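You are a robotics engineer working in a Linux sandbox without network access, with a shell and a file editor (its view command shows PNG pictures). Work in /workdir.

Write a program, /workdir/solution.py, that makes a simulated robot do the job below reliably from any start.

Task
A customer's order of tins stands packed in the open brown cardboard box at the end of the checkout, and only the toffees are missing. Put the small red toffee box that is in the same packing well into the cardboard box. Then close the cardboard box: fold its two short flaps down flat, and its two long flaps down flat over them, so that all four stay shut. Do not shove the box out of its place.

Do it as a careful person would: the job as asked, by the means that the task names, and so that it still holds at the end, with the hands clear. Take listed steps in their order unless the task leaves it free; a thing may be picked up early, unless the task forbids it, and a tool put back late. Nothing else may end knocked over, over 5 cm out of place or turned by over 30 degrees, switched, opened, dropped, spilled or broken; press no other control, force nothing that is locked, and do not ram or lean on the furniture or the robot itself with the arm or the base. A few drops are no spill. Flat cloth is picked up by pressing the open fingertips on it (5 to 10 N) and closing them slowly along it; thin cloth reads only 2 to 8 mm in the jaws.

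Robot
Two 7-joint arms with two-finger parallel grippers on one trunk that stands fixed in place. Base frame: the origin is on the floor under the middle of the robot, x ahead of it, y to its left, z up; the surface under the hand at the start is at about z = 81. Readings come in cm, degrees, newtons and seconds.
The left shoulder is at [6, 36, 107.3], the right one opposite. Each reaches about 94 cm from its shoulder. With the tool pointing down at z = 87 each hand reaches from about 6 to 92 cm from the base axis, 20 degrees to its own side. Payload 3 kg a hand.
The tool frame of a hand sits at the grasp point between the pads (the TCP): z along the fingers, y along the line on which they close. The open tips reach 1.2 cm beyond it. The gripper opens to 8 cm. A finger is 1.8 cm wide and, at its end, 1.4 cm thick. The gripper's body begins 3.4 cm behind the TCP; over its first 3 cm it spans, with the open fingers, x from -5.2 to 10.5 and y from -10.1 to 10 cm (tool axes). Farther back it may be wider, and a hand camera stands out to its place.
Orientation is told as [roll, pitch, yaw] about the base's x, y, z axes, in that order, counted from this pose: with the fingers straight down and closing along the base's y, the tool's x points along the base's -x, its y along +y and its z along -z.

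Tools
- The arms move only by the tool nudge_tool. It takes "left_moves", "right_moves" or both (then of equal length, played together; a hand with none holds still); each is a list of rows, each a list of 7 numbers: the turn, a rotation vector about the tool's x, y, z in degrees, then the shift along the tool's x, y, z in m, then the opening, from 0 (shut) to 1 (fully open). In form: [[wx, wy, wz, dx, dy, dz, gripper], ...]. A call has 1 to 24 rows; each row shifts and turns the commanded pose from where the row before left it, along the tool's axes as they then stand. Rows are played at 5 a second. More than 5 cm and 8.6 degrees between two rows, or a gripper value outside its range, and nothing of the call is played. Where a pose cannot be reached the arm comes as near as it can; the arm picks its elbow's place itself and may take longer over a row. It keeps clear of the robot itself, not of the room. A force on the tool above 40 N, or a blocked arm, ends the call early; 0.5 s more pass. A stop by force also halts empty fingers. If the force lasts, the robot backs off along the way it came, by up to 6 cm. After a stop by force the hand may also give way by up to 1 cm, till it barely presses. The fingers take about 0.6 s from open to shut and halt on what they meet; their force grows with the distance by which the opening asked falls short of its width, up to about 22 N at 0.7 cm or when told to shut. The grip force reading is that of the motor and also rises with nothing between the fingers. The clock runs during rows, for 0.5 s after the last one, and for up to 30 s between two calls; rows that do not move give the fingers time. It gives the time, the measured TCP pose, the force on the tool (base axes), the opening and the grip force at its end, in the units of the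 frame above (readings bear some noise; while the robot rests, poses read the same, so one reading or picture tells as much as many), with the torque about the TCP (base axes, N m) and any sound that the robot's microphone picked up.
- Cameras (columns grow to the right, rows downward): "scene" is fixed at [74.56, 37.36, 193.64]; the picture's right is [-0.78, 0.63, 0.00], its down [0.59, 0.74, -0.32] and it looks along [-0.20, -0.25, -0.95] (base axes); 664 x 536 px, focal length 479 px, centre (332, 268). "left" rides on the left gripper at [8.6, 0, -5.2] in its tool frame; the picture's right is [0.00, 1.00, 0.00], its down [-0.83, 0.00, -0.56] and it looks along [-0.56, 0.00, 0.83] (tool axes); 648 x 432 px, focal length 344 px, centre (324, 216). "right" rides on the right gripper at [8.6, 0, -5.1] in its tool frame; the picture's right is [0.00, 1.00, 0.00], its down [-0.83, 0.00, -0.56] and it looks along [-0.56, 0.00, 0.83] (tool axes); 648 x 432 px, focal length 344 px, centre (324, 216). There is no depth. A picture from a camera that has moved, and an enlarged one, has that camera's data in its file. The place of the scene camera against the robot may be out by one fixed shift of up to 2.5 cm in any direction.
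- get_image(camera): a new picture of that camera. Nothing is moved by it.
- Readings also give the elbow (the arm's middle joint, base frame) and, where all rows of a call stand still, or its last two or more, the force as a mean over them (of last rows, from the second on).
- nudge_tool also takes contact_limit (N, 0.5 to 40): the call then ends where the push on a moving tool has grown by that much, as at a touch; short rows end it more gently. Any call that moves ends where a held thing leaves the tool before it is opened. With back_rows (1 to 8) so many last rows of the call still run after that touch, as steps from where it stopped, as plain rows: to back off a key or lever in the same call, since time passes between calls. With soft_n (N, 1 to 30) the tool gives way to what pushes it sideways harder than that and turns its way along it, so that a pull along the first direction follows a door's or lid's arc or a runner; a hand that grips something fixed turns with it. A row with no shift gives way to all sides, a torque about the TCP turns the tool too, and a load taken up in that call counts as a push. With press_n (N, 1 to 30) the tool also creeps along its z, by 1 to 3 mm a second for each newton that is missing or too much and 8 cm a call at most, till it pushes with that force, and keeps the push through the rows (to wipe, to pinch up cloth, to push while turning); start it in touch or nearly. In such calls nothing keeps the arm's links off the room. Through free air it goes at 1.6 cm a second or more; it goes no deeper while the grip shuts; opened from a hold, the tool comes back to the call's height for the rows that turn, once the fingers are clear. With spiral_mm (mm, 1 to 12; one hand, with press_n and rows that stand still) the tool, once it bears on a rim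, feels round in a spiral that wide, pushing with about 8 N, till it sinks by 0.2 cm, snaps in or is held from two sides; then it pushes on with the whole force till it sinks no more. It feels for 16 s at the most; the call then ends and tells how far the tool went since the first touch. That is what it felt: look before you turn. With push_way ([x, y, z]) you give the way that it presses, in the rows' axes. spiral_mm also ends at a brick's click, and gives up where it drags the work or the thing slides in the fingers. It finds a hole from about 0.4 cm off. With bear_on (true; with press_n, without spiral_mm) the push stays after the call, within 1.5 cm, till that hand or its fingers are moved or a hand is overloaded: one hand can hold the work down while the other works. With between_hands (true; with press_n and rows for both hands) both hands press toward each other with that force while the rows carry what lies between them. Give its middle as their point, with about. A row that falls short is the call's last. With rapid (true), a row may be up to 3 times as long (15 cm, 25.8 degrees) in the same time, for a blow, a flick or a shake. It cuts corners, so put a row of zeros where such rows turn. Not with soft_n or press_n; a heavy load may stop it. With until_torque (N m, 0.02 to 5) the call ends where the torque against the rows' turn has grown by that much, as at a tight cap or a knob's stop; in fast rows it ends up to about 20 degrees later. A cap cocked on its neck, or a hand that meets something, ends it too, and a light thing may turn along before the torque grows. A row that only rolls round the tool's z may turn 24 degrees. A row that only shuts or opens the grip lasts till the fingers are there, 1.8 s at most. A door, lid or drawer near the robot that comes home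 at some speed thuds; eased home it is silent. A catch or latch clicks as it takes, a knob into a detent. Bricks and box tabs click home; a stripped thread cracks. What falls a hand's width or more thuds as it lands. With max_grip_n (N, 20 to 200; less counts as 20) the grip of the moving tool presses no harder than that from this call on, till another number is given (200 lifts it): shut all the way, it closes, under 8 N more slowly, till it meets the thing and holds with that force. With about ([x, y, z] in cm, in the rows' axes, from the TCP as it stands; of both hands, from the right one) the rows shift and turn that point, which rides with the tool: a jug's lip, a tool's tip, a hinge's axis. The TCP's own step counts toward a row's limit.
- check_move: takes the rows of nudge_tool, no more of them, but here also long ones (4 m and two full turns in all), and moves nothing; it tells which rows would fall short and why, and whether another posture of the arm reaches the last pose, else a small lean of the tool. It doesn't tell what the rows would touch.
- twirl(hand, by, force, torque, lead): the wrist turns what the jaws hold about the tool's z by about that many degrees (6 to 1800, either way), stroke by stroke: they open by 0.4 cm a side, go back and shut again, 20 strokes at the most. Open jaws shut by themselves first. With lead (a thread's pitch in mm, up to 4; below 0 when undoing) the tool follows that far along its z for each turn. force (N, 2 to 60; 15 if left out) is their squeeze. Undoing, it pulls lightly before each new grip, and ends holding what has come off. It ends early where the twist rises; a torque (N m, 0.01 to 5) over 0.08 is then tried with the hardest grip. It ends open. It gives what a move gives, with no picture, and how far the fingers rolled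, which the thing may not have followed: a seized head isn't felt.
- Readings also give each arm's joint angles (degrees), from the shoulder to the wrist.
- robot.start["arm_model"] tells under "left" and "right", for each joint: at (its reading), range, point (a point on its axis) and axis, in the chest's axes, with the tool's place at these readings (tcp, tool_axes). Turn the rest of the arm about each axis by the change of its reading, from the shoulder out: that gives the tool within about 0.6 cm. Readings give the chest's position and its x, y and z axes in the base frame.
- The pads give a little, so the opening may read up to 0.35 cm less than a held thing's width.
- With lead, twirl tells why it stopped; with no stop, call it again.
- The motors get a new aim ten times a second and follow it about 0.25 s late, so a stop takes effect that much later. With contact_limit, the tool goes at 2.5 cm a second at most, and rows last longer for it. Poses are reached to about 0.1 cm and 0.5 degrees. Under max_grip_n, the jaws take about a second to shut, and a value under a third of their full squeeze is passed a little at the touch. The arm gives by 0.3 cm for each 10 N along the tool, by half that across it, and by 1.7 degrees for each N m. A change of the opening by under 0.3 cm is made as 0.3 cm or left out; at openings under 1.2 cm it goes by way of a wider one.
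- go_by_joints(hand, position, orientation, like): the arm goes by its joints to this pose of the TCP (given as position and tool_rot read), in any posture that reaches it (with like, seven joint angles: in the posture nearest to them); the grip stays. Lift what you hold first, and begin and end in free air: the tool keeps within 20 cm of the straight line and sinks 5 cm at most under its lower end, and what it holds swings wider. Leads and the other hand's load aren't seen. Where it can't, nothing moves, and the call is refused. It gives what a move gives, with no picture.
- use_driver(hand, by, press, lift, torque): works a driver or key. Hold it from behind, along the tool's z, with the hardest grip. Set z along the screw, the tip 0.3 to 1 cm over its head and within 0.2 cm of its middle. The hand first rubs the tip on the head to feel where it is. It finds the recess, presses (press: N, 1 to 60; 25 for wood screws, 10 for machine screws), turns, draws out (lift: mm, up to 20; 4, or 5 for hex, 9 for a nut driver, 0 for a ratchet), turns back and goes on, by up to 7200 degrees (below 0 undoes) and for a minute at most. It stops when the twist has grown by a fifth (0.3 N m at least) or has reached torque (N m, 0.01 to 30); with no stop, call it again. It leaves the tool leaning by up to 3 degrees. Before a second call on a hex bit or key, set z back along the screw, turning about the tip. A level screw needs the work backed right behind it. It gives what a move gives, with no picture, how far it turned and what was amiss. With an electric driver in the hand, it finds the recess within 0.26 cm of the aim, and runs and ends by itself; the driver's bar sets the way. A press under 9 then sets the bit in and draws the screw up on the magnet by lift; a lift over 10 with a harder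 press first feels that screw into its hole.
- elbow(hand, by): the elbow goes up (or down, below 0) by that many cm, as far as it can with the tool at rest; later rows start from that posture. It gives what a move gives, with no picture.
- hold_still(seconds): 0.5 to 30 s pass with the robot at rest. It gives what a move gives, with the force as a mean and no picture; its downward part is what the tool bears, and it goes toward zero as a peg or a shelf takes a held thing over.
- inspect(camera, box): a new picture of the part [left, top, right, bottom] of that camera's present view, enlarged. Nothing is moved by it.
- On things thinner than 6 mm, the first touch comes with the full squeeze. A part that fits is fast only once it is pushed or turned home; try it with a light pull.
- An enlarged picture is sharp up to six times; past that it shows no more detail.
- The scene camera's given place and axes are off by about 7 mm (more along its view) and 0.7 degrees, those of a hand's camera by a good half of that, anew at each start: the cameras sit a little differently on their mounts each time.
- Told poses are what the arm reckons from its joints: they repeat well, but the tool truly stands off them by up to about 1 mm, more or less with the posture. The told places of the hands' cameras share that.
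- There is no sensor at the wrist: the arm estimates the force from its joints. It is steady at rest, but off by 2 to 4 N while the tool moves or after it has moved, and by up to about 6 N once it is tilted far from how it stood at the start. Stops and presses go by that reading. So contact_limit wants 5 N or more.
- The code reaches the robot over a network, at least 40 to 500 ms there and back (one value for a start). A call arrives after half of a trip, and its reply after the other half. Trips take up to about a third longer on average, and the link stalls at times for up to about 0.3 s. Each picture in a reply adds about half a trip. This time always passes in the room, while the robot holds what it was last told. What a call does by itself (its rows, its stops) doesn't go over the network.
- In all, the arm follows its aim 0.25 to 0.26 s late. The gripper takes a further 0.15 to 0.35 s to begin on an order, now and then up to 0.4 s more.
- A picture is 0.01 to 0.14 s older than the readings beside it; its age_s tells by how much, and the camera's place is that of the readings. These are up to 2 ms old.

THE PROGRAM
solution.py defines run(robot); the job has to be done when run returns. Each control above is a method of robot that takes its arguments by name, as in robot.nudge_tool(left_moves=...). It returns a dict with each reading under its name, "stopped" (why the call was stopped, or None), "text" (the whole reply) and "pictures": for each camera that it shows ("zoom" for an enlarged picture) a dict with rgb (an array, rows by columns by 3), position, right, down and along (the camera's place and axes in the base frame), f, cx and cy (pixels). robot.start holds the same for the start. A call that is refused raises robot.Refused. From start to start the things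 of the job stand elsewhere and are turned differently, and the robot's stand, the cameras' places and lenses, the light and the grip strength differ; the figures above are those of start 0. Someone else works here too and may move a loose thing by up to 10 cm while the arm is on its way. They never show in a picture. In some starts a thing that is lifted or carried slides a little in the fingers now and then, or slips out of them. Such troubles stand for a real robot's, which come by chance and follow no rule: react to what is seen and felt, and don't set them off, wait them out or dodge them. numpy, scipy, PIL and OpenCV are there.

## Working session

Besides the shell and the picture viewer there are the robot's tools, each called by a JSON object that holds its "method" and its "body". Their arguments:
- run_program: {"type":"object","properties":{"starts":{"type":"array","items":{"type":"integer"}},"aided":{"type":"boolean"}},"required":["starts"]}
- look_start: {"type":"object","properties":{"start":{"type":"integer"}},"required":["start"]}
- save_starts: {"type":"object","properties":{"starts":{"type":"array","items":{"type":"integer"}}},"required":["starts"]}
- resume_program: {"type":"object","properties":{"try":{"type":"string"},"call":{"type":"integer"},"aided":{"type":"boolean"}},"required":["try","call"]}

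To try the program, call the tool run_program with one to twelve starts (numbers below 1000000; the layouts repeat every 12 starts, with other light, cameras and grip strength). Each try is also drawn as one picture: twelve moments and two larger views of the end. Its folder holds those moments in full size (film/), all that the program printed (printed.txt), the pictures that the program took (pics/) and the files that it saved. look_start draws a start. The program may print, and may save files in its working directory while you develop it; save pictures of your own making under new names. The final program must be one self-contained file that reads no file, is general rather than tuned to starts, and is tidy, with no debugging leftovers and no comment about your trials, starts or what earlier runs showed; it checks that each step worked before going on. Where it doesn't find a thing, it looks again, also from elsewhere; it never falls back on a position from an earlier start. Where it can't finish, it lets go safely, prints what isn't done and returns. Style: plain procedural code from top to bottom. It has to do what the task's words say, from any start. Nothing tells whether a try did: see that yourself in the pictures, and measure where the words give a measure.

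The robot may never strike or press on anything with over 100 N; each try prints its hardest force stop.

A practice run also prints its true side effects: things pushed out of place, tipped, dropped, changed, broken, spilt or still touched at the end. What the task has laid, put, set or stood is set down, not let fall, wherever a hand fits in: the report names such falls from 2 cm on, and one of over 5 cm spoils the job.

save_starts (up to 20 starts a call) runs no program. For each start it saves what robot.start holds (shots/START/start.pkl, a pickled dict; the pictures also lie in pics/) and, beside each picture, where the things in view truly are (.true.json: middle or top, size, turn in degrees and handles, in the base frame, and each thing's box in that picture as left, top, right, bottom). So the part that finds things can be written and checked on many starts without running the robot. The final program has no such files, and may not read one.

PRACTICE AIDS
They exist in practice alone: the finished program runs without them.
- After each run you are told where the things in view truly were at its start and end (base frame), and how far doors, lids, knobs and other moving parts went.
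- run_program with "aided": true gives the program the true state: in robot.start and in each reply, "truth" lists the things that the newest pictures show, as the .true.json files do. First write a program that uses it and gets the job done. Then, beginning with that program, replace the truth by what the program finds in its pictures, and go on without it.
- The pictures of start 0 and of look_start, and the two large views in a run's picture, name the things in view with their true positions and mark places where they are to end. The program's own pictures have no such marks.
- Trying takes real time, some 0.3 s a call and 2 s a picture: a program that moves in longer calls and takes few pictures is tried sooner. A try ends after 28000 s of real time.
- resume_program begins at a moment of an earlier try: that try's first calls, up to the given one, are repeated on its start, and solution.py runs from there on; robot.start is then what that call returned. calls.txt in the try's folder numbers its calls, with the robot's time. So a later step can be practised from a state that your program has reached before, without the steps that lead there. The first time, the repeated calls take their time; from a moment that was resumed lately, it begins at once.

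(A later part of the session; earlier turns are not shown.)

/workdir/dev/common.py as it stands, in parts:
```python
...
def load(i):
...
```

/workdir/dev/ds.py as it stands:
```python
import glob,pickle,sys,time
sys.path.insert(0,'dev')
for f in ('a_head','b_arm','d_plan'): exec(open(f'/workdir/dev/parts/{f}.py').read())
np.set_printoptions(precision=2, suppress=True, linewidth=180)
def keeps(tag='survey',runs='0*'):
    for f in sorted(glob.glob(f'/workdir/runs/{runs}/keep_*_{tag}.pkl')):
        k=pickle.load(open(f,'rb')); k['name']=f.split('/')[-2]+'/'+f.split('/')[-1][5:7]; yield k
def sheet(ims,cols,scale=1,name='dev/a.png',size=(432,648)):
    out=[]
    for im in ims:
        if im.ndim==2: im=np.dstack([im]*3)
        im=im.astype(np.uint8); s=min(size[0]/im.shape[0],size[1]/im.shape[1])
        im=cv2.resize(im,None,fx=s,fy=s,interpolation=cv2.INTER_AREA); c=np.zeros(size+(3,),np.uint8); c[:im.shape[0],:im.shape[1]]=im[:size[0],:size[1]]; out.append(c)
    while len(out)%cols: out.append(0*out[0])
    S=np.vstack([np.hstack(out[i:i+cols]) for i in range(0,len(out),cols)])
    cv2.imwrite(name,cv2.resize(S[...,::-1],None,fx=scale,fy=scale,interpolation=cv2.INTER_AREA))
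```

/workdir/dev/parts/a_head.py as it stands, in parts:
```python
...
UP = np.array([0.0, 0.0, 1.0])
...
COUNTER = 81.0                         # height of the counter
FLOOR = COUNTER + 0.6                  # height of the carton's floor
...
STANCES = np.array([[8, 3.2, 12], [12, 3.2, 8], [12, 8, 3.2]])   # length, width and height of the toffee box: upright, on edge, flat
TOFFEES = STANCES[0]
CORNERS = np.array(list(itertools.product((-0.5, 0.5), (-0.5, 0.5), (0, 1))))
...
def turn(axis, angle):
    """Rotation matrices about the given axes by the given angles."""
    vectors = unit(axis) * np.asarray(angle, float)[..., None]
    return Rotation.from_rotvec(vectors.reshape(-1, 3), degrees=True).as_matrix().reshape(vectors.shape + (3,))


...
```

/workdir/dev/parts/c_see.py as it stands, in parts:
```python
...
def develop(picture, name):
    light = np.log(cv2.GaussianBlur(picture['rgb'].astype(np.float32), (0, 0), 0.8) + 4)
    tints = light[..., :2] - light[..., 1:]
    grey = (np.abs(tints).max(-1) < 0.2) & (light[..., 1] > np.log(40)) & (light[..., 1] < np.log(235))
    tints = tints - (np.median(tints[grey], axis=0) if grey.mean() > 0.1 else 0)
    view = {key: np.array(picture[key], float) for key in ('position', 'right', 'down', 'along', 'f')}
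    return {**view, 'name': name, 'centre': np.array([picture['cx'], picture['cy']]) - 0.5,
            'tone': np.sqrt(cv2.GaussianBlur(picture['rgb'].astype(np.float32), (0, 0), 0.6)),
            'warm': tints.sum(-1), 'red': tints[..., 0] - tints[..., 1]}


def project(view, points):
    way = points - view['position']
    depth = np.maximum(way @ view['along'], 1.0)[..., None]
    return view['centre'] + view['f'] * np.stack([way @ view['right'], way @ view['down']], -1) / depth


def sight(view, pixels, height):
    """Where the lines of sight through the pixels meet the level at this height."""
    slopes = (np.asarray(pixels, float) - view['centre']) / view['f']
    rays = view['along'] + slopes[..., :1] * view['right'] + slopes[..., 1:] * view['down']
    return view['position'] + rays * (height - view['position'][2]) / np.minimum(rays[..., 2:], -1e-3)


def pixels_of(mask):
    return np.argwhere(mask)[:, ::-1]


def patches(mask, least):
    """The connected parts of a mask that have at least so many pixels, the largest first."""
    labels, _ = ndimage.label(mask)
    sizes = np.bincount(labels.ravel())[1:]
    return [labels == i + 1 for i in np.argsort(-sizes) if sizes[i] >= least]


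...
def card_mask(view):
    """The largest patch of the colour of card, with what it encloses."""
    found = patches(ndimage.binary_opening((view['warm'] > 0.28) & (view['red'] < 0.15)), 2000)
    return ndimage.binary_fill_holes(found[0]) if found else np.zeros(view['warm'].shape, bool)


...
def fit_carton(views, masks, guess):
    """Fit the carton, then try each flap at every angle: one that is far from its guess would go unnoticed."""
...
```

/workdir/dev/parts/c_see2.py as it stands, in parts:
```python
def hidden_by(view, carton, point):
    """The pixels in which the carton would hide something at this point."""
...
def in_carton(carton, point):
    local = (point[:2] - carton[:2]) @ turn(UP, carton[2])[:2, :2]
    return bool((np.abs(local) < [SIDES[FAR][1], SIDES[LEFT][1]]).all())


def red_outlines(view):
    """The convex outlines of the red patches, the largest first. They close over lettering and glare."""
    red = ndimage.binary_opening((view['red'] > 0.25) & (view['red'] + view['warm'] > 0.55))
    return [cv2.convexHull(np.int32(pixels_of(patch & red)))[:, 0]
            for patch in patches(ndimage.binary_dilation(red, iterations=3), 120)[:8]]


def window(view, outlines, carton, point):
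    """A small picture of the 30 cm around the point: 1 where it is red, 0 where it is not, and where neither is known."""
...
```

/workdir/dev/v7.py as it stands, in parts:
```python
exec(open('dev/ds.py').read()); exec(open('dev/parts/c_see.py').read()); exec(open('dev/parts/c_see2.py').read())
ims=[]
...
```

View /workdir/dev/a.png

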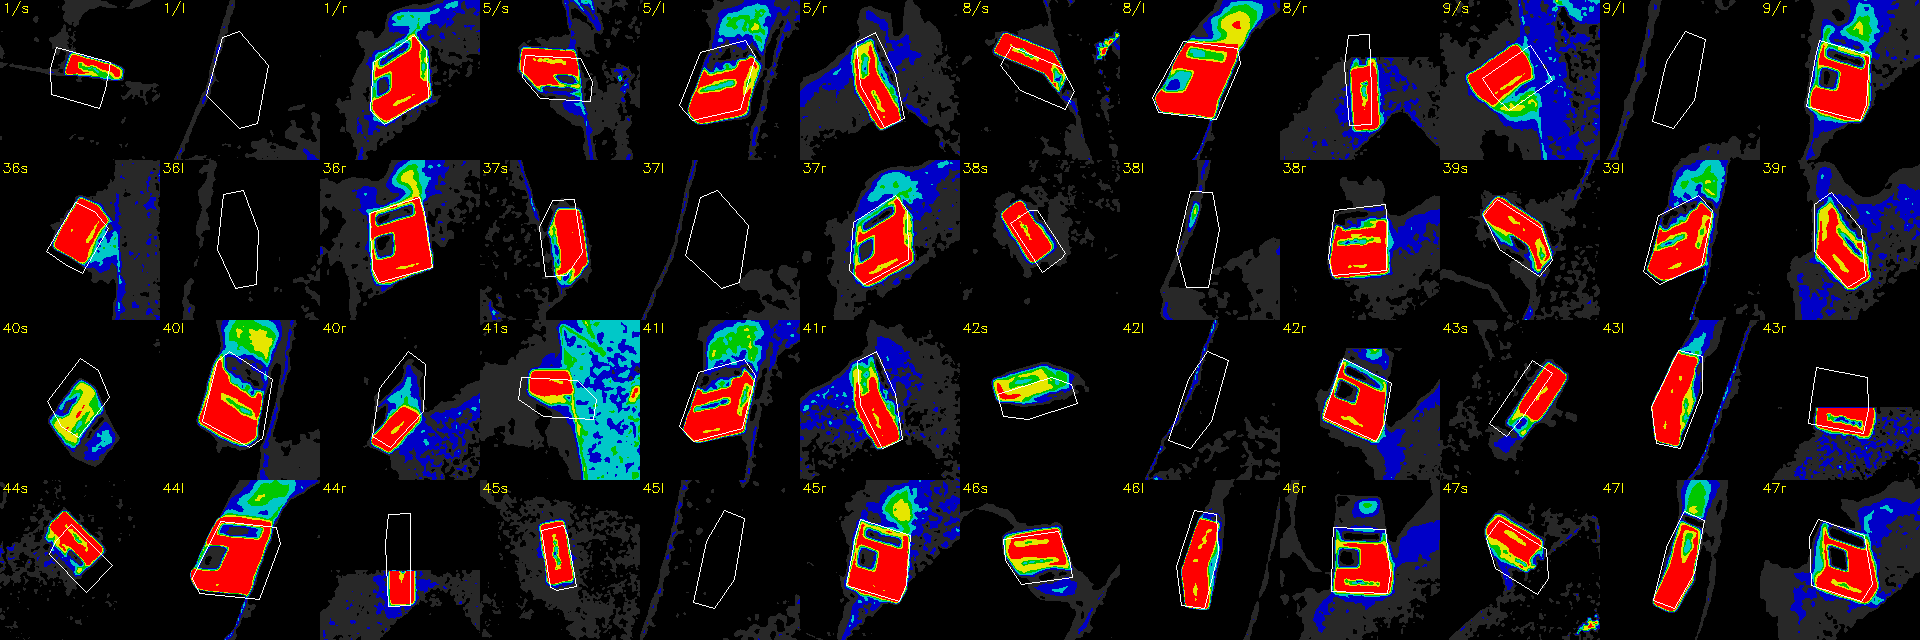

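```bash
cd /workdir; python - <<'EOF'
s=open('dev/parts/c_see.py').read()
s=s.replace("""'warm': tints.sum(-1), 'red': tints[..., 0] - tints[..., 1]}""","""'warm': tints.sum(-1), 'red': tints[..., 0] - np.abs(tints[..., 1]), 'blue': -tints[..., 1]}""")
open('dev/parts/c_see.py','w').write(s)
s=open('dev/parts/c_see2.py').read()
i=s.index('def red_outlines')
s=s[:i]+'''def window(view, carton, point):
    """A small picture of the 30 cm around the point: where it is red, and where anything can be seen at all.

    The red is closed over lettering and glare, and has to be a fair share of the strongest, which mirror images are not.
    """
    scale = 96 * max((point - view['position']) @ view['along'], 10) / (30 * view['f'])
    corner = 47.5 - scale * project(view, point)
    layers = np.dstack([view['red'], ~hidden_by(view, carton, point)])
    redness, known = cv2.split(cv2.warpAffine(layers, np.column_stack([np.eye(2) * scale, corner]), (96, 96)))
    strong = ndimage.binary_opening(redness > max(0.16, 0.35 * redness.max()))
    red = np.zeros((96, 96), np.float32)
    for patch in patches(ndimage.binary_dilation(strong, iterations=2), 60):
        if redness[patch].max() > 0.25:
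            cv2.fillConvexPoly(red, cv2.convexHull(np.int32(pixels_of(patch & strong))), 1)
            break
    return {**view, 'f': view['f'] * scale, 'centre': view['centre'] * scale + corner, 'red': red, 'known': np.maximum(known, red)}


def match(windows, place, size, base):
    """How well a box of this size, standing at [x, y, yaw], explains the red in the windows, from 0 to 1.

    Its sides count less than its top, as they bear pale labels.
    """
    corners = np.r_[place[:2], base] + (CORNERS * size) @ turn(UP, place[2]).T
    both, either = 0.0, 1.0
    for view in windows:
        whole, top = np.zeros((2, 96, 96), np.uint8)
        pixels = np.int32(project(view, corners) * 16)
        cv2.fillConvexPoly(whole, cv2.convexHull(pixels), 255, cv2.LINE_AA, 4)
        cv2.fillConvexPoly(top, cv2.convexHull(pixels[1::2]), 255, cv2.LINE_AA, 4)
        both += (whole * view['red']).sum() / 255
        either += view['red'].sum() + ((WS * whole + (1 - WS) * top) * (view['known'] - view['red'])).sum() / 255
    return both / either
WS = 0.3


def find_toffees(views, carton, stances=STANCES):
    """The best fit of the toffee box, in one of the stances, to a red patch within reach; None if there is none."""
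    best = {'match': 0.5}
    for size in stances:
        seeds = []
        for view in views:
            for patch in patches(ndimage.binary_closing(ndimage.binary_opening(view['red'] > 0.22), iterations=3), 60)[:6]:
                seed = sight(view, pixels_of(patch).mean(0), COUNTER + 0.7 * size[2])
                if seed[0] > 25 and np.hypot(seed[0], abs(seed[1]) - 15) < 95 and all(np.linalg.norm(seed - other) > 4 for other in seeds):
                    seeds.append(seed)
        for seed in seeds:
            windows = [window(view, carton, seed) for view in views]
            base = FLOOR if in_carton(carton, seed) else COUNTER
            for yaw in (0, 60, 120):
                first = np.r_[seed[:2], yaw]
                if match(windows, first, size, base) < 0.15:
                    continue
                fit = optimize.minimize(lambda place: -match(windows, place, size, base), first, method='Nelder-Mead',
                                        options={'initial_simplex': first + np.vstack([np.diag([2, 2, 25]), [-1, -1, -15]]),
                                                 'xatol': 0.2, 'fatol': 0.002, 'maxfev': 120})
                if -fit.fun > best['match']:
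                    best = {'top': np.r_[fit.x[:2], base + size[2]], 'yaw': fit.x[2], 'size': size, 'match': -fit.fun}
    return best if 'top' in best else None
'''
open('dev/parts/c_see2.py','w').write(s)
EOF
grep -n "view\['red'\]" dev/parts/c_see.py
cat > dev/v5.py <<'EOF'
exec(open('dev/ds.py').read()); exec(open('dev/parts/c_see.py').read()); exec(open('dev/parts/c_see2.py').read())
import os
if 'WS' in os.environ: WS=float(os.environ['WS'])
def err(t,T):
    if t is None: return 'NONE'.ljust(30)
    return f"{t['top'][0]-T['centre'][0]:4.1f} {t['top'][1]-T['centre'][1]:4.1f} y{(t['yaw']-T['yaw']+90)%180-90:4.0f} m{t['match']:.2f}".ljust(22)
tag=sys.argv[1]
for k in keeps(tag,sys.argv[2] if len(sys.argv)>2 else '00[89]*'):
    if tag=='survey' and (k['carton'][3]<0): continue
    views=[develop(p,n) for n,p in k['pictures'].items()]; c=k['carton']
    if tag=='survey':
        masks=[card_mask(v) for v in views]; c,sh,share=fit_carton(views,masks,c)
        for v,s in zip(views,sh): v['position']+=s
    t0=time.time()
    print(k['name'][4:],'in' if in_carton(c,np.array(k['toffee']['centre'])) else '  ',' | '.join(err(find_toffees(views,c,[s]),k['toffee']) for s in STANCES),'t %.1f'%(time.time()-t0),flush=True)
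EOF
(python dev/v5.py survey > /tmp/s.txt &  python dev/v5.py near > /tmp/n.txt; python dev/v5.py close > /tmp/c.txt; wait); cat /tmp/s.txt; echo; cat /tmp/n.txt; echo; cat /tmp/c.txt
```

```text
120:    found = patches(ndimage.binary_opening((view['warm'] > 0.28) & (view['red'] < 0.15)), 2000)

Traceback (most recent call last):
  File "/workdir/dev/v5.py", line 15, in <module>
    print(k['name'][4:],'in' if in_carton(c,np.array(k['toffee']['centre'])) else '  ',' | '.join(err(find_toffees(views,c,[s]),k['toffee']) for s in STANCES),'t %.1f'%(time.time()-t0),flush=True)
                                                                                       ~~~~~~~~~~^^^^^^^^^^^^^^^^^^^^^^^^^^^^^^^^^^^^^^^^^^^^^^^^^^^^^^^^^^^^^
  File "/workdir/dev/v5.py", line 15, in <genexpr>
    print(k['name'][4:],'in' if in_carton(c,np.array(k['toffee']['centre'])) else '  ',' | '.join(err(find_toffees(views,c,[s]),k['toffee']) for s in STANCES),'t %.1f'%(time.time()-t0),flush=True)
                                                                                                      ~~~~~~~~~~~~^^^^^^^^^^^^^
  File "<string>", line 68, in find_toffees
  File "<string>", line 46, in match
cv2.error: OpenCV(4.12.0) /io/opencv/modules/imgproc/src/convhull.cpp:143: error: (-215:Assertion failed) total >= 0 && (depth == CV_32F || depth == CV_32S) in function 'convexHull'

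Traceback (most recent call last):
  File "/workdir/dev/v5.py", line 15, in <module>
    print(k['name'][4:],'in' if in_carton(c,np.array(k['toffee']['centre'])) else '  ',' | '.join(err(find_toffees(views,c,[s]),k['toffee']) for s in STANCES),'t %.1f'%(time.time()-t0),flush=True)
                                                                                       ~~~~~~~~~~^^^^^^^^^^^^^^^^^^^^^^^^^^^^^^^^^^^^^^^^^^^^^^^^^^^^^^^^^^^^^
  File "/workdir/dev/v5.py", line 15, in <genexpr>
    print(k['name'][4:],'in' if in_carton(c,np.array(k['toffee']['centre'])) else '  ',' | '.join(err(find_toffees(views,c,[s]),k['toffee']) for s in STANCES),'t %.1f'%(time.time()-t0),flush=True)
                                                                                                      ~~~~~~~~~~~~^^^^^^^^^^^^^
  File "<string>", line 68, in find_toffees
  File "<string>", line 46, in match
cv2.error: OpenCV(4.12.0) /io/opencv/modules/imgproc/src/convhull.cpp:143: error: (-215:Assertion failed) total >= 0 && (depth == CV_32F || depth == CV_32S) in function 'convexHull'

Traceback (most recent call last):
  File "/workdir/dev/v5.py", line 15, in <module>
    print(k['name'][4:],'in' if in_carton(c,np.array(k['toffee']['centre'])) else '  ',' | '.join(err(find_toffees(views,c,[s]),k['toffee']) for s in STANCES),'t %.1f'%(time.time()-t0),flush=True)
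                                                                                       ~~~~~~~~~~^^^^^^^^^^^^^^^^^^^^^^^^^^^^^^^^^^^^^^^^^^^^^^^^^^^^^^^^^^^^^
  File "/workdir/dev/v5.py", line 15, in <genexpr>
    print(k['name'][4:],'in' if in_carton(c,np.array(k['toffee']['centre'])) else '  ',' | '.join(err(find_toffees(views,c,[s]),k['toffee']) for s in STANCES),'t %.1f'%(time.time()-t0),flush=True)
                                                                                                      ~~~~~~~~~~~~^^^^^^^^^^^^^
  File "<string>", line 68, in find_toffees
  File "<string>", line 46, in match
cv2.error: OpenCV(4.12.0) /io/opencv/modules/imgproc/src/convhull.cpp:143: error: (-215:Assertion failed) total >= 0 && (depth == CV_32F || depth == CV_32S) in function 'convexHull'
```

```bash
cd /workdir; sed -i 's/cv2.convexHull(pixels\[1::2\])/cv2.convexHull(pixels[CORNERS[:, 2] > 0])/' dev/parts/c_see2.py
(python dev/v5.py survey > /tmp/s.txt &  python dev/v5.py near > /tmp/n.txt; python dev/v5.py close > /tmp/c.txt; wait); cat /tmp/s.txt; echo; cat /tmp/n.txt; echo; cat /tmp/c.txt
```

```text
start1/01     0.1  0.8 y   2 m0.87  |  1.8  1.2 y  24 m0.70  |  2.6  2.4 y  60 m0.73  t 0.6
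start1/02    -0.1  0.9 y   2 m0.85  |  1.9  1.2 y  25 m0.67  |  2.8  2.4 y  53 m0.69  t 0.5
start1/07 in -0.1  0.8 y   2 m0.85  |  1.5 -0.5 y   3 m0.72  | NONE                           t 0.5
start5/01     0.9  0.3 y  -1 m0.84  |  1.9  1.0 y  -5 m0.61  | NONE                           t 0.7
start5/02     0.8  0.3 y  -2 m0.85  |  1.6  1.1 y  -7 m0.62  | NONE                           t 0.6
start5/07 in  0.9  0.3 y   1 m0.91  |  2.1 -0.5 y   1 m0.74  | NONE                           t 0.5
start8/01    -0.1  0.8 y  -1 m0.87  |  0.1  1.0 y  -1 m0.63  | NONE                           t 0.8
start8/06 in -0.1  0.7 y  -1 m0.83  | -0.0  1.2 y   0 m0.64  | NONE                           t 0.5
start9/01     0.4  0.2 y   1 m0.87  |  0.9  1.4 y -33 m0.65  |  2.6  1.9 y -73 m0.58  t 0.6
start9/02     0.4  0.1 y   1 m0.87  |  1.0  1.4 y -33 m0.65  |  2.4  1.6 y -74 m0.58  t 0.8
start9/07 in  0.5  0.1 y  -2 m0.89  |  1.7 -1.2 y -25 m0.60  | NONE                           t 0.8
start36/01    -0.0  0.0 y   0 m0.91  |  1.1  0.8 y  39 m0.62  |  2.0  2.9 y  79 m0.59  t 0.6
start36/06 in  0.1 -0.2 y  -3 m0.86  |  1.2 -0.6 y  -9 m0.62  | NONE                           t 0.7
start37/01    -0.7  0.1 y   2 m0.88  |  1.2  0.8 y  29 m0.63  |  2.2  1.9 y  67 m0.67  t 0.5
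start37/02    -0.6  0.0 y   2 m0.88  |  1.3  0.7 y  29 m0.63  |  2.2  1.8 y  68 m0.67  t 0.5
start37/07 in -0.9 -0.1 y  -1 m0.89  |  0.8 -0.8 y  -9 m0.68  |  2.3 -2.4 y -41 m0.52  t 0.5
start38/01     0.3 -0.2 y  -2 m0.84  | NONE                           | NONE                           t 0.5
start38/06 in  0.6 -0.4 y  -0 m0.87  |  2.0 -0.7 y -18 m0.60  | NONE                           t 0.7
start39/01     0.0  0.4 y  -0 m0.84  |  0.8  1.0 y -13 m0.62  | NONE                           t 0.7
start39/06 in  0.2  0.5 y   1 m0.58  | NONE                           | NONE                           t 0.5
start40/01     0.3 -0.0 y   3 m0.75  |  2.1 -0.2 y  27 m0.54  | NONE                           t 0.6
start40/02     0.3 -0.0 y   2 m0.76  |  2.2 -0.2 y  27 m0.52  | NONE                           t 0.6
start40/07 in  0.2 -0.6 y   1 m0.87  |  1.7 -1.5 y   1 m0.79  | NONE                           t 0.6
start41/01     0.5 -0.1 y   1 m0.85  |  1.4  0.4 y  -5 m0.63  | 40.8 28.9 y  67 m0.52  t 1.4
start41/02     0.4 -0.2 y   2 m0.85  |  1.6  0.3 y  -3 m0.63  | 40.3 29.6 y  80 m0.57  t 1.4
start41/07 in  0.2 -0.3 y   3 m0.91  |  1.0 -1.8 y  25 m0.63  | 18.4 13.3 y  58 m0.59  t 1.0
start42/01     0.3 -0.2 y  -1 m0.84  |  0.6  0.4 y -13 m0.52  | NONE                           t 0.6
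start42/02     0.5 -0.1 y  -4 m0.83  |  0.5  0.5 y -10 m0.58  | NONE                           t 0.5
start42/07 in  0.4 -0.1 y   0 m0.93  |  0.1 -0.1 y   0 m0.66  | NONE                           t 0.4
start43/01    -0.6  0.6 y  -5 m0.85  |  0.1 -1.5 y  -8 m0.66  | NONE                           t 0.7
start43/02    -0.5  0.6 y  -5 m0.86  |  0.1 -1.5 y  -9 m0.66  | NONE                           t 0.6
start43/07 in -0.3  0.5 y   0 m0.83  |  2.2  1.9 y   6 m0.68  | NONE                           t 0.7
start44/01    -0.5  0.4 y  -5 m0.87  | 45.1 26.2 y -81 m0.79  |  0.5 -3.4 y  54 m0.53  t 0.8
start44/06 in -1.0  0.3 y   4 m0.81  |  1.5  0.4 y  -0 m0.67  | NONE                           t 0.4
start45/01    -0.4 -0.3 y  -1 m0.86  |  0.9  1.5 y -36 m0.52  |  2.7  1.8 y -87 m0.53  t 0.5
start45/02    -0.3 -0.1 y   1 m0.87  | -1.0  1.8 y  -2 m0.53  |  2.8  1.7 y -89 m0.53  t 0.5
start46/01     0.3  0.1 y  -4 m0.82  |  0.7 -1.5 y  -7 m0.57  | NONE                           t 0.5
start46/02     0.2  0.2 y  -5 m0.80  |  0.9 -1.4 y  -8 m0.59  | NONE                           t 0.4
start46/07 in  0.5  0.1 y   1 m0.91  |  2.0 -0.8 y   1 m0.77  | NONE                           t 0.5
start47/01    -0.2  0.2 y   2 m0.83  |  0.6  1.1 y -24 m0.58  | NONE                           t 0.7
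start47/06 in -0.1 -0.0 y  -3 m0.83  |  1.0 -0.8 y -23 m0.59  | NONE                           t 0.6

start1/03     0.0  0.4 y   2 m0.80  |  3.2  0.7 y  -0 m0.83  |  5.6  2.2 y  -1 m0.63  t 0.2
start5/03    -0.3  0.7 y  -0 m0.88  |  0.2  3.8 y  -4 m0.85  |  0.6  6.8 y  17 m0.66  t 0.2
start8/02    -0.4  0.5 y   3 m0.88  |  1.9  3.4 y   0 m0.88  |  3.6  6.1 y  23 m0.66  t 0.2
start9/03     0.1 -0.1 y  -2 m0.82  | -0.4  3.6 y   2 m0.83  | -0.6  5.6 y  19 m0.63  t 0.2
start36/02    -0.1  0.4 y   0 m0.95  | -2.6  2.3 y   3 m0.87  | -3.8  3.7 y  15 m0.66  t 0.2
start37/03     0.3  0.2 y  -6 m0.57  | -2.2  1.7 y   2 m0.66  | NONE                           t 0.3
start38/02     0.7 -0.1 y   1 m0.86  |  3.9 -2.4 y  -3 m0.87  |  6.5 -3.9 y  18 m0.67  t 0.3
start39/02     0.0  0.2 y  -2 m0.70  | -0.6 -2.3 y  -2 m0.70  | NONE                           t 0.2
start40/03     0.1 -0.7 y  -0 m0.78  |  3.0 -0.4 y   0 m0.80  |  5.0 -0.2 y -21 m0.61  t 0.2
start41/03     0.1  0.1 y  -1 m0.77  |  1.6  4.1 y  -1 m0.73  |  3.2  8.3 y  16 m0.71  t 0.2
start42/03     0.0  0.2 y  -1 m0.87  | -0.5  2.9 y  -0 m0.77  | -1.0  5.8 y -18 m0.65  t 0.2
start43/03    -0.0 -0.6 y   4 m0.78  | -1.6  2.3 y  -1 m0.81  | -2.5  3.9 y -22 m0.59  t 0.3
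start44/02    -0.5 -0.1 y   0 m0.91  |  1.4  2.3 y  -3 m0.86  |  3.7  5.0 y  18 m0.68  t 0.3
start45/03    -0.1  0.1 y  -0 m0.92  | -0.9  2.8 y  -1 m0.87  | -1.6  4.8 y -20 m0.62  t 0.3
start46/03     0.4 -0.4 y  -3 m0.79  |  2.2 -2.6 y  -4 m0.77  |  3.9 -3.3 y -14 m0.59  t 0.2
start47/02     0.2 -0.1 y  -2 m0.85  |  0.9 -2.4 y  -0 m0.77  |  2.0 -2.5 y  -5 m0.55  t 0.2

start1/04    -0.0  0.4 y   2 m0.86  |  5.3  0.5 y -10 m0.82  |  6.7  1.4 y   0 m0.68  t 0.2
start5/04    -0.4  1.2 y  -3 m0.93  |  0.3  6.5 y -13 m0.78  | -0.3  8.0 y  -0 m0.63  t 0.3
start8/03     0.6  1.0 y  -8 m0.86  |  3.5  3.8 y -13 m0.70  |  4.5  6.5 y  17 m0.57  t 0.3
start9/04    -0.1  1.0 y   0 m0.81  | -0.6  5.0 y   6 m0.83  | -0.5  8.2 y   8 m0.70  t 0.4
start36/03     0.5  0.4 y  -7 m0.92  | -1.8  3.2 y -25 m0.68  | -3.7  2.6 y -21 m0.52  t 0.4
start37/04    -0.3  0.3 y  -3 m0.88  | -3.0  2.5 y   3 m0.92  | -3.9  4.2 y   4 m0.71  t 0.2
start38/03     2.7 -2.6 y -22 m0.64  |  3.8 -4.7 y -24 m0.72  |  6.2 -4.6 y  17 m0.85  t 0.2
start39/03    -0.0 -0.8 y   3 m0.86  | -0.4 -3.1 y   5 m0.77  | -0.8 -4.6 y -11 m0.73  t 0.2
start40/04     0.8 -0.8 y  -4 m0.72  |  3.7 -0.9 y  -5 m0.81  |  5.5 -0.8 y  13 m0.63  t 0.2
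start41/04     1.8  3.7 y  35 m0.94  |  2.4  7.3 y  28 m0.81  |  5.6 11.2 y -10 m0.66  t 0.4
start42/04    -0.1  3.4 y -25 m0.84  | -0.8  5.8 y -16 m0.69  | -1.4  7.2 y   0 m0.67  t 0.2
start43/04    -0.9  0.8 y   0 m0.78  | -2.2  3.1 y   2 m0.78  | -3.7  5.2 y -11 m0.64  t 0.2
start44/03    -0.4  0.3 y   2 m0.87  |  2.9  5.7 y  34 m0.69  |  3.5  4.7 y  21 m0.59  t 0.4
start45/04    -0.3  0.5 y  -0 m0.91  |  0.1  3.0 y -15 m0.69  | -2.1  4.3 y -14 m0.52  t 0.2
start46/04     0.1 -0.5 y  -6 m0.76  |  2.8 -3.9 y -15 m0.80  |  4.9 -6.0 y   7 m0.71  t 0.2
start47/03     0.4 -1.0 y   0 m0.92  |  1.4 -4.2 y -14 m0.76  |  2.0 -5.3 y  10 m0.75  t 0.3
```

```bash
cd /workdir; cat > dev/v8.py <<'EOF'
exec(open('dev/ds.py').read()); exec(open('dev/parts/c_see.py').read()); exec(open('dev/parts/c_see2.py').read())
ims=[]
for spec in sys.argv[1:]:
    run,n,cam=(spec.split('/')+[None])[:3]
    k=pickle.load(open(glob.glob(f'runs/*{run}/keep_{n}_*.pkl')[-1],'rb'))
    cam=cam or list(k['pictures'])[0]
    p=k['pictures'][cam]; v=develop(p,cam); im=p['rgb'].copy()
    T=k['toffee']; cs=np.r_[T['centre'][:2],T['foot_top_z'][0]]+(CORNERS*TOFFEES)@turn(UP,T['yaw']).T
    cv2.polylines(im,[cv2.convexHull(np.int32(project(v,cs)))],True,(255,255,255),1)
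    s=v['red']; m=np.zeros_like(im)
    for th,col in ((0.0,(40,40,40)),(0.05,(0,0,200)),(0.1,(0,200,200)),(0.16,(0,200,0)),(0.22,(230,230,0)),(0.35,(255,0,0)),(0.7,(255,0,255))): m[s>th]=col
    ims+= [im,m]
sheet(ims,4,0.75)
EOF
python dev/v8.py start38/03 start41/04 start42/04 start37/03 start44/01/scene start44/01/left start39/06/scene start39/06/left
```

```text
(no output)
```

View /workdir/dev/a.png

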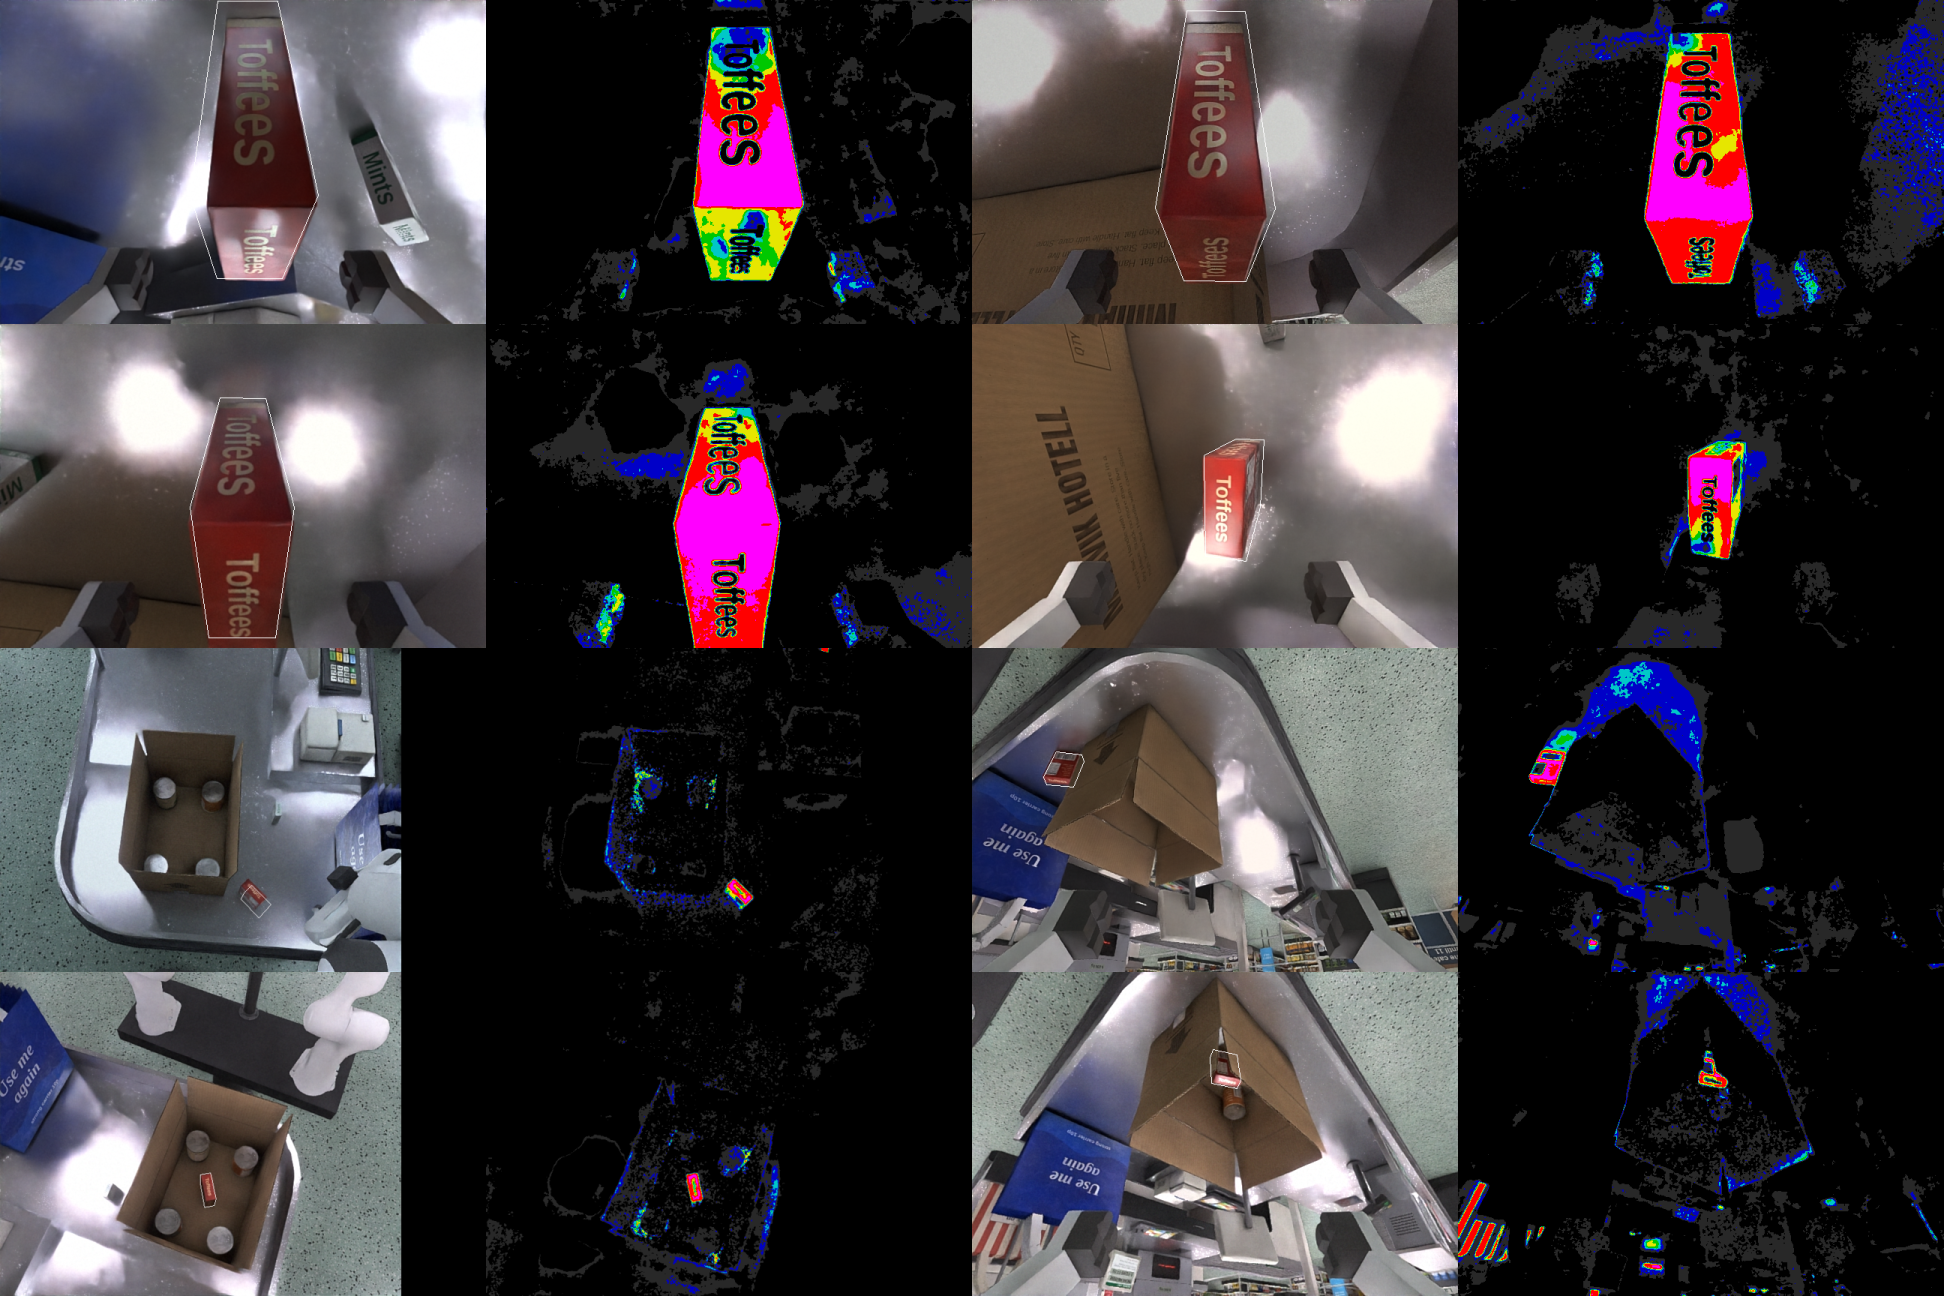

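```bash
cd /workdir; python - <<'EOF'
s=open('dev/parts/c_see2.py').read()
i=s.index('def window')
s=s[:i]+'''def window(view, carton, point):
    """A small picture of the 30 cm around the point: where it is red, and where anything can be seen at all.

    The red is closed over lettering and glare, and has to be a fair share of the strongest, which mirror images are not.
    """
    scale = 96 * max((point - view['position']) @ view['along'], 10) / (30 * view['f'])
    corner = 47.5 - scale * project(view, point)
    layers = np.dstack([view['red'], ~hidden_by(view, carton, point)])
    redness, known = cv2.split(cv2.warpAffine(layers, np.column_stack([np.eye(2) * scale, corner]), (96, 96)))
    strong = ndimage.binary_opening(redness > np.clip(0.35 * redness.max(), 0.16, 0.32))
    red, strength = np.zeros((96, 96), np.float32), 0
    for patch in patches(ndimage.binary_dilation(strong, iterations=2), 60):
        level = np.percentile(redness[patch & strong], 80)
        if level > 0.22:
            cv2.fillConvexPoly(red, cv2.convexHull(np.int32(pixels_of(patch & strong))), 1)
            strength = min(1, level / 0.4)
            break
    return {**view, 'f': view['f'] * scale, 'centre': view['centre'] * scale + corner,
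            'red': red, 'known': np.maximum(known, red), 'strength': strength}


def match(windows, place, size, base):
    """How well a box of this size, standing at [x, y, yaw], explains the red in the windows, from 0 to 1.

    Its sides count less than its top, as they bear pale labels.
    """
    corners = np.r_[place[:2], base] + (CORNERS * size) @ turn(UP, place[2]).T
    both, either = 0.0, 1.0
    for view in windows:
        whole, top = np.zeros((2, 96, 96), np.uint8)
        pixels = np.int32(project(view, corners) * 16)
        cv2.fillConvexPoly(whole, cv2.convexHull(pixels), 255, cv2.LINE_AA, 4)
        cv2.fillConvexPoly(top, cv2.convexHull(pixels[CORNERS[:, 2] > 0]), 255, cv2.LINE_AA, 4)
        both += (whole * view['red']).sum() / 255
        either += view['red'].sum() + ((0.3 * whole + 0.7 * top) * (view['known'] - view['red'])).sum() / 255
    return both / either * max(view['strength'] for view in windows)


def fit_toffees(views, carton, point, size, yaws):
    """The best fit of the toffee box in this stance, searched from the point with each of the yaws."""
    windows = [window(view, carton, point) for view in views]
    base = FLOOR if in_carton(carton, point) else COUNTER
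    fits = []
    for yaw in yaws:
        first = np.r_[point[:2], yaw]
        fits.append(optimize.minimize(lambda place: -match(windows, place, size, base), first, method='Nelder-Mead',
                                      options={'initial_simplex': first + np.vstack([np.diag([2, 2, 25]), [-1, -1, -15]]),
                                               'xatol': 0.2, 'fatol': 0.002, 'maxfev': 120}))
    best = min(fits, key=lambda fit: fit.fun)
    return {'top': np.r_[best.x[:2], base + size[2]], 'yaw': best.x[2], 'size': size, 'match': -best.fun}


def find_toffees(views, carton, stances):
    """The best fit of the toffee box, in one of the stances, to a red patch within reach; None if there is none."""
    fits = []
    for size in stances:
        seeds = []
        for view in views:
            for patch in patches(ndimage.binary_closing(ndimage.binary_opening(view['red'] > 0.22), iterations=3), 60)[:6]:
                seed = sight(view, pixels_of(patch).mean(0), COUNTER + 0.7 * size[2])
                if seed[0] > 25 and np.hypot(seed[0], abs(seed[1]) - 15) < 95 and all(np.linalg.norm(seed - other) > 4 for other in seeds):
                    seeds.append(seed)
        fits += [fit_toffees(views, carton, seed, size, (0, 60, 120)) for seed in seeds]
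    return max((fit for fit in fits if fit['match'] > 0.55), key=lambda fit: fit['match'], default=None)
'''
open('dev/parts/c_see2.py','w').write(s)
EOF
cat > dev/v9.py <<'EOF'
exec(open('dev/ds.py').read()); exec(open('dev/parts/c_see.py').read()); exec(open('dev/parts/c_see2.py').read())
def err(t,T):
    if t is None: return 'NONE'.ljust(22)
    return f"{t['top'][0]-T['centre'][0]:4.1f} {t['top'][1]-T['centre'][1]:4.1f} y{(t['yaw']-T['yaw']+90)%180-90:4.0f} m{t['match']:.2f}".ljust(22)
for k in keeps(sys.argv[1],'00[89]*'):
    views=[develop(p,n) for n,p in k['pictures'].items()]; c=k['carton']; T=k['toffee']
    print(k['name'][4:],' | '.join(err(fit_toffees(views,c,np.array(T['centre'])+d,TOFFEES,[T['yaw']+a]),T) for d,a in (([0,0,2],0),([.7,-.7,2],5),([3,2,2],20),([-6,5,2],0))))
EOF
(python dev/v5.py survey > /tmp/s.txt &  python dev/v5.py near > /tmp/n.txt; python dev/v9.py close > /tmp/c.txt; wait); cat /tmp/s.txt; echo; cut -c1-40 /tmp/n.txt; echo; cat /tmp/c.txt
python - <<'EOF'
import pickle
k=pickle.load(open('/workdir/runs/009_start40/keep_01_survey.pkl','rb'))
for n,t in k['truth'].items(): print(n,{a:b for a,b in t.items() if a in('centre','size','yaw','foot_top_z')})
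EOF
```

```text
start1/01     0.1  0.8 y   2 m0.87  |  1.8  1.2 y  24 m0.70  |  2.6  2.4 y  60 m0.73  t 0.6
start1/02    -0.1  0.9 y   2 m0.85  |  1.9  1.2 y  25 m0.67  |  2.8  2.4 y  53 m0.69  t 0.6
start1/07 in -0.1  0.8 y   2 m0.85  |  1.5 -0.4 y   2 m0.73  | NONE                           t 0.6
start5/01     0.9  0.3 y  -1 m0.84  |  1.9  1.0 y  -5 m0.61  | NONE                           t 0.8
start5/02     0.8  0.3 y  -1 m0.85  |  1.6  1.1 y  -7 m0.62  | NONE                           t 1.3
start5/07 in  0.9  0.3 y   1 m0.91  |  2.1 -0.5 y   1 m0.74  | NONE                           t 0.6
start8/01    -0.1  0.8 y  -2 m0.89  | -0.1  1.1 y  -3 m0.65  | NONE                           t 1.3
start8/06 in -0.1  0.7 y  -1 m0.83  | -0.0  1.2 y   0 m0.64  | NONE                           t 0.7
start9/01     0.4  0.2 y   0 m0.87  |  1.1  1.4 y -34 m0.65  |  2.5  1.8 y -73 m0.58  t 0.6
start9/02     0.4  0.1 y   0 m0.88  |  1.0  1.4 y -33 m0.66  |  2.5  1.6 y -75 m0.58  t 1.1
start9/07 in  0.5  0.1 y  -2 m0.89  |  1.7 -1.2 y -25 m0.60  | NONE                           t 0.8
start36/01     0.0  0.1 y   3 m0.91  |  1.1  0.8 y  39 m0.62  |  2.1  3.0 y  79 m0.59  t 0.5
start36/06 in  0.1 -0.2 y  -3 m0.86  |  1.2 -0.6 y  -9 m0.62  | NONE                           t 1.0
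start37/01    -0.7  0.1 y   2 m0.88  |  1.2  0.8 y  29 m0.63  |  2.2  1.9 y  67 m0.67  t 0.6
start37/02    -0.6  0.0 y   2 m0.88  |  1.3  0.7 y  29 m0.63  |  2.2  1.8 y  68 m0.67  t 1.0
start37/07 in -0.9 -0.1 y  -1 m0.89  |  0.8 -0.8 y  -9 m0.68  | NONE                           t 1.2
start38/01     0.3 -0.2 y  -2 m0.84  | NONE                           | NONE                           t 1.0
start38/06 in  0.6 -0.4 y  -0 m0.87  |  2.0 -0.7 y -18 m0.60  | NONE                           t 0.7
start39/01     0.0  0.4 y  -1 m0.84  |  0.8  1.0 y -13 m0.62  | NONE                           t 1.7
start39/06 in  0.2  0.5 y   0 m0.63  | NONE                           | NONE                           t 1.9
start40/01     0.3 -0.0 y   3 m0.75  | NONE                           | NONE                           t 1.1
start40/02     0.3 -0.0 y   2 m0.76  |  2.1 -2.5 y  75 m0.55  | NONE                           t 1.9
start40/07 in  0.2 -0.6 y   1 m0.87  |  1.7 -1.5 y   1 m0.79  | NONE                           t 1.3
start41/01     0.5 -0.1 y   1 m0.85  |  1.4  0.3 y  -5 m0.63  | NONE                           t 1.7
start41/02     0.4 -0.2 y   2 m0.85  |  1.6  0.3 y  -3 m0.63  | NONE                           t 1.7
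start41/07 in  0.2 -0.3 y   3 m0.91  |  1.0 -1.8 y  25 m0.63  | NONE                           t 1.7
start42/01     0.3 -0.2 y  -1 m0.84  | NONE                           | NONE                           t 0.7
start42/02     0.5 -0.1 y  -4 m0.83  |  0.5  0.5 y -10 m0.58  | NONE                           t 0.7
start42/07 in  0.4 -0.1 y   0 m0.93  |  0.1 -0.1 y   0 m0.66  | NONE                           t 0.4
start43/01    -0.6  0.5 y  -3 m0.86  |  0.1 -1.6 y  -8 m0.66  | NONE                           t 0.7
start43/02    -0.5  0.5 y  -5 m0.86  |  0.1 -1.4 y  -8 m0.66  | NONE                           t 1.1
start43/07 in -0.3  0.5 y   0 m0.83  |  0.4 -1.5 y   4 m0.70  | NONE                           t 2.1
start44/01    -0.5  0.4 y  -5 m0.89  |  0.0 -0.6 y   9 m0.70  | NONE                           t 2.0
start44/06 in -1.0  0.3 y   4 m0.81  |  1.4  0.4 y  -0 m0.67  | NONE                           t 1.2
start45/01    -0.4 -0.2 y  -0 m0.86  | NONE                           |  2.7  1.8 y -87 m0.55  t 1.8
start45/02    -0.3 -0.2 y  -1 m0.88  | NONE                           | NONE                           t 0.8
start46/01     0.3  0.1 y  -4 m0.83  |  0.8 -1.6 y  -7 m0.58  | NONE                           t 0.9
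start46/02     0.2  0.3 y  -4 m0.80  |  0.9 -1.4 y  -8 m0.59  | NONE                           t 0.5
start46/07 in  0.5  0.1 y   1 m0.92  |  2.1 -0.9 y   1 m0.78  | NONE                           t 0.5
start47/01    -0.2  0.2 y   2 m0.83  |  0.6  1.1 y -24 m0.58  | NONE                           t 1.5
start47/06 in -0.1 -0.0 y  -3 m0.83  |  1.0 -0.8 y -23 m0.59  | NONE                           t 0.8

start1/03    -0.1  0.4 y   3 m0.81  |  3
start5/03    -0.4  0.7 y  -0 m0.88  |  0
start8/02    -0.4  0.6 y   3 m0.89  |  1
start9/03     0.1 -0.0 y  -1 m0.85  | -0
start36/02    -0.1  0.4 y   0 m0.96  | -
start37/03     0.4 -0.1 y  -4 m0.77  | -
start38/02     0.7 -0.1 y   1 m0.86  |  
start39/02     0.1  0.0 y  -3 m0.77  | -
start40/03    -0.1 -0.6 y  -1 m0.78  |  
start41/03     0.1  0.1 y   1 m0.82  |  
start42/03     0.0  0.2 y  -1 m0.88  | -
start43/03    -0.0 -0.6 y   4 m0.78  | -
start44/02    -0.5 -0.1 y   1 m0.92  |  
start45/03    -0.1 -0.0 y  -1 m0.92  | -
start46/03     0.3 -0.4 y  -3 m0.80  |  
start47/02     0.3 -0.2 y  -1 m0.85  |  

start1/04  0.1  0.3 y   2 m0.88  |  0.0  0.4 y   2 m0.87  | -0.0  0.4 y   2 m0.88  | -0.0  0.4 y   2 m0.81 
start5/04 -0.4  1.2 y  -3 m0.93  | -0.4  1.3 y  -4 m0.92  | -1.4  4.1 y -88 m0.71  | -0.5  1.1 y  -2 m0.94 
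start8/03  0.2  0.9 y  -1 m0.90  |  0.1  0.7 y  -2 m0.91  | -0.6  2.0 y  23 m0.85  |  0.1  1.0 y   1 m0.91 
start9/04  0.0  0.6 y  -0 m0.86  | -0.0  0.6 y   0 m0.85  |  0.0  0.5 y  -0 m0.85  | -0.0  0.6 y   0 m0.87 
start36/03 -0.7  0.0 y  14 m0.87  | -0.9  0.1 y  17 m0.87  | -0.8  0.0 y  17 m0.88  |  0.3  1.3 y -25 m0.89 
start37/04 -0.2  0.2 y  -3 m0.89  | -0.2  0.2 y  -3 m0.88  | -0.3  0.3 y  -3 m0.87  | -0.2  0.1 y  -3 m0.90 
start38/03  1.5 -0.5 y   6 m0.63  |  3.7 -1.4 y  27 m0.64  |  3.6 -1.3 y  29 m0.66  | -5.2  5.6 y  -0 m0.28 
start39/03  0.1 -0.4 y   2 m0.88  | -0.1 -0.9 y   1 m0.89  | -0.1 -0.9 y   1 m0.87  | -0.1 -1.0 y   0 m0.88 
start40/04  1.3 -0.5 y  -1 m0.73  |  1.5 -0.6 y  -0 m0.74  |  1.4 -0.7 y  -3 m0.76  |  2.2 -0.6 y  -2 m0.68 
start41/04 -0.0  1.5 y  14 m0.88  |  0.1  1.8 y  16 m0.87  | -0.0  1.6 y  14 m0.92  |  0.5  0.8 y  -2 m0.92 
start42/04 -1.0  2.8 y  20 m0.85  | -1.1  2.8 y  21 m0.83  | -0.1  0.5 y   0 m0.93  | -0.1  0.6 y   1 m0.95 
start43/04 -1.0  0.8 y   1 m0.81  | -0.6  0.1 y   2 m0.78  | -0.8  0.5 y   2 m0.81  | -0.7  0.1 y   2 m0.83 
start44/03 -0.3  0.1 y   0 m0.93  | -0.4  0.1 y   1 m0.93  | -0.3  1.8 y  30 m0.85  | -0.3  0.1 y   1 m0.91 
start45/04 -0.2  0.7 y  -2 m0.91  | -1.2  0.8 y  17 m0.87  | -0.3  0.5 y   1 m0.92  |  0.4  1.0 y -15 m0.90 
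start46/04  0.3 -0.6 y  -1 m0.78  |  0.2 -0.4 y  -1 m0.78  |  2.9 -2.1 y  23 m0.68  |  0.4 -1.1 y  -8 m0.74 
start47/03  0.5 -1.4 y  -1 m0.91  |  0.4 -1.0 y  -0 m0.91  |  0.4 -1.0 y  -2 m0.92  |  0.5 -1.2 y  -2 m0.90 
toffee box {'centre': [61.4, -20.3, 87.0], 'size': [8.0, 3.2, 12.0], 'yaw': -179.0, 'foot_top_z': [81.0, 93.0]}
cardboard box {'centre': [70.9, 18.1, 92.3], 'size': [37.8, 27.8, 22.7], 'yaw': -4.0, 'foot_top_z': [81.0, 103.7]}
sixth cardboard box right flap {'centre': [90.1, 16.6, 110.6]}
sixth cardboard box left flap {'centre': [51.4, 19.5, 110.5]}
sixth cardboard box front flap {'centre': [69.8, 3.7, 111.0]}
sixth cardboard box back flap {'centre': [71.9, 32.2, 111.0]}
```

```bash
cd /workdir; cat > dev/v10.py <<'EOF'
exec(open('dev/ds.py').read()); exec(open('dev/parts/c_see.py').read()); exec(open('dev/parts/c_see2.py').read())
ims=[]
for k in keeps('survey','00[89]*'):
    if not k['name'].endswith('/01'): continue
    for n,p in k['pictures'].items():
        v=develop(p,n); im=p['rgb'].copy()//2
        s=v['blue']
        for th,col in ((0.3,(0,200,0)),(0.45,(230,230,0)),(0.6,(255,0,0)),(0.8,(255,0,255))): im[s>th]=col
        cv2.putText(im,k['name'][9:11]+n[0],(2,32),0,1.2,(255,255,0),2)
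        ims.append(im)
sheet(ims,6,size=(190,285))
EOF
python dev/v10.py
```

```text
(no output)
```

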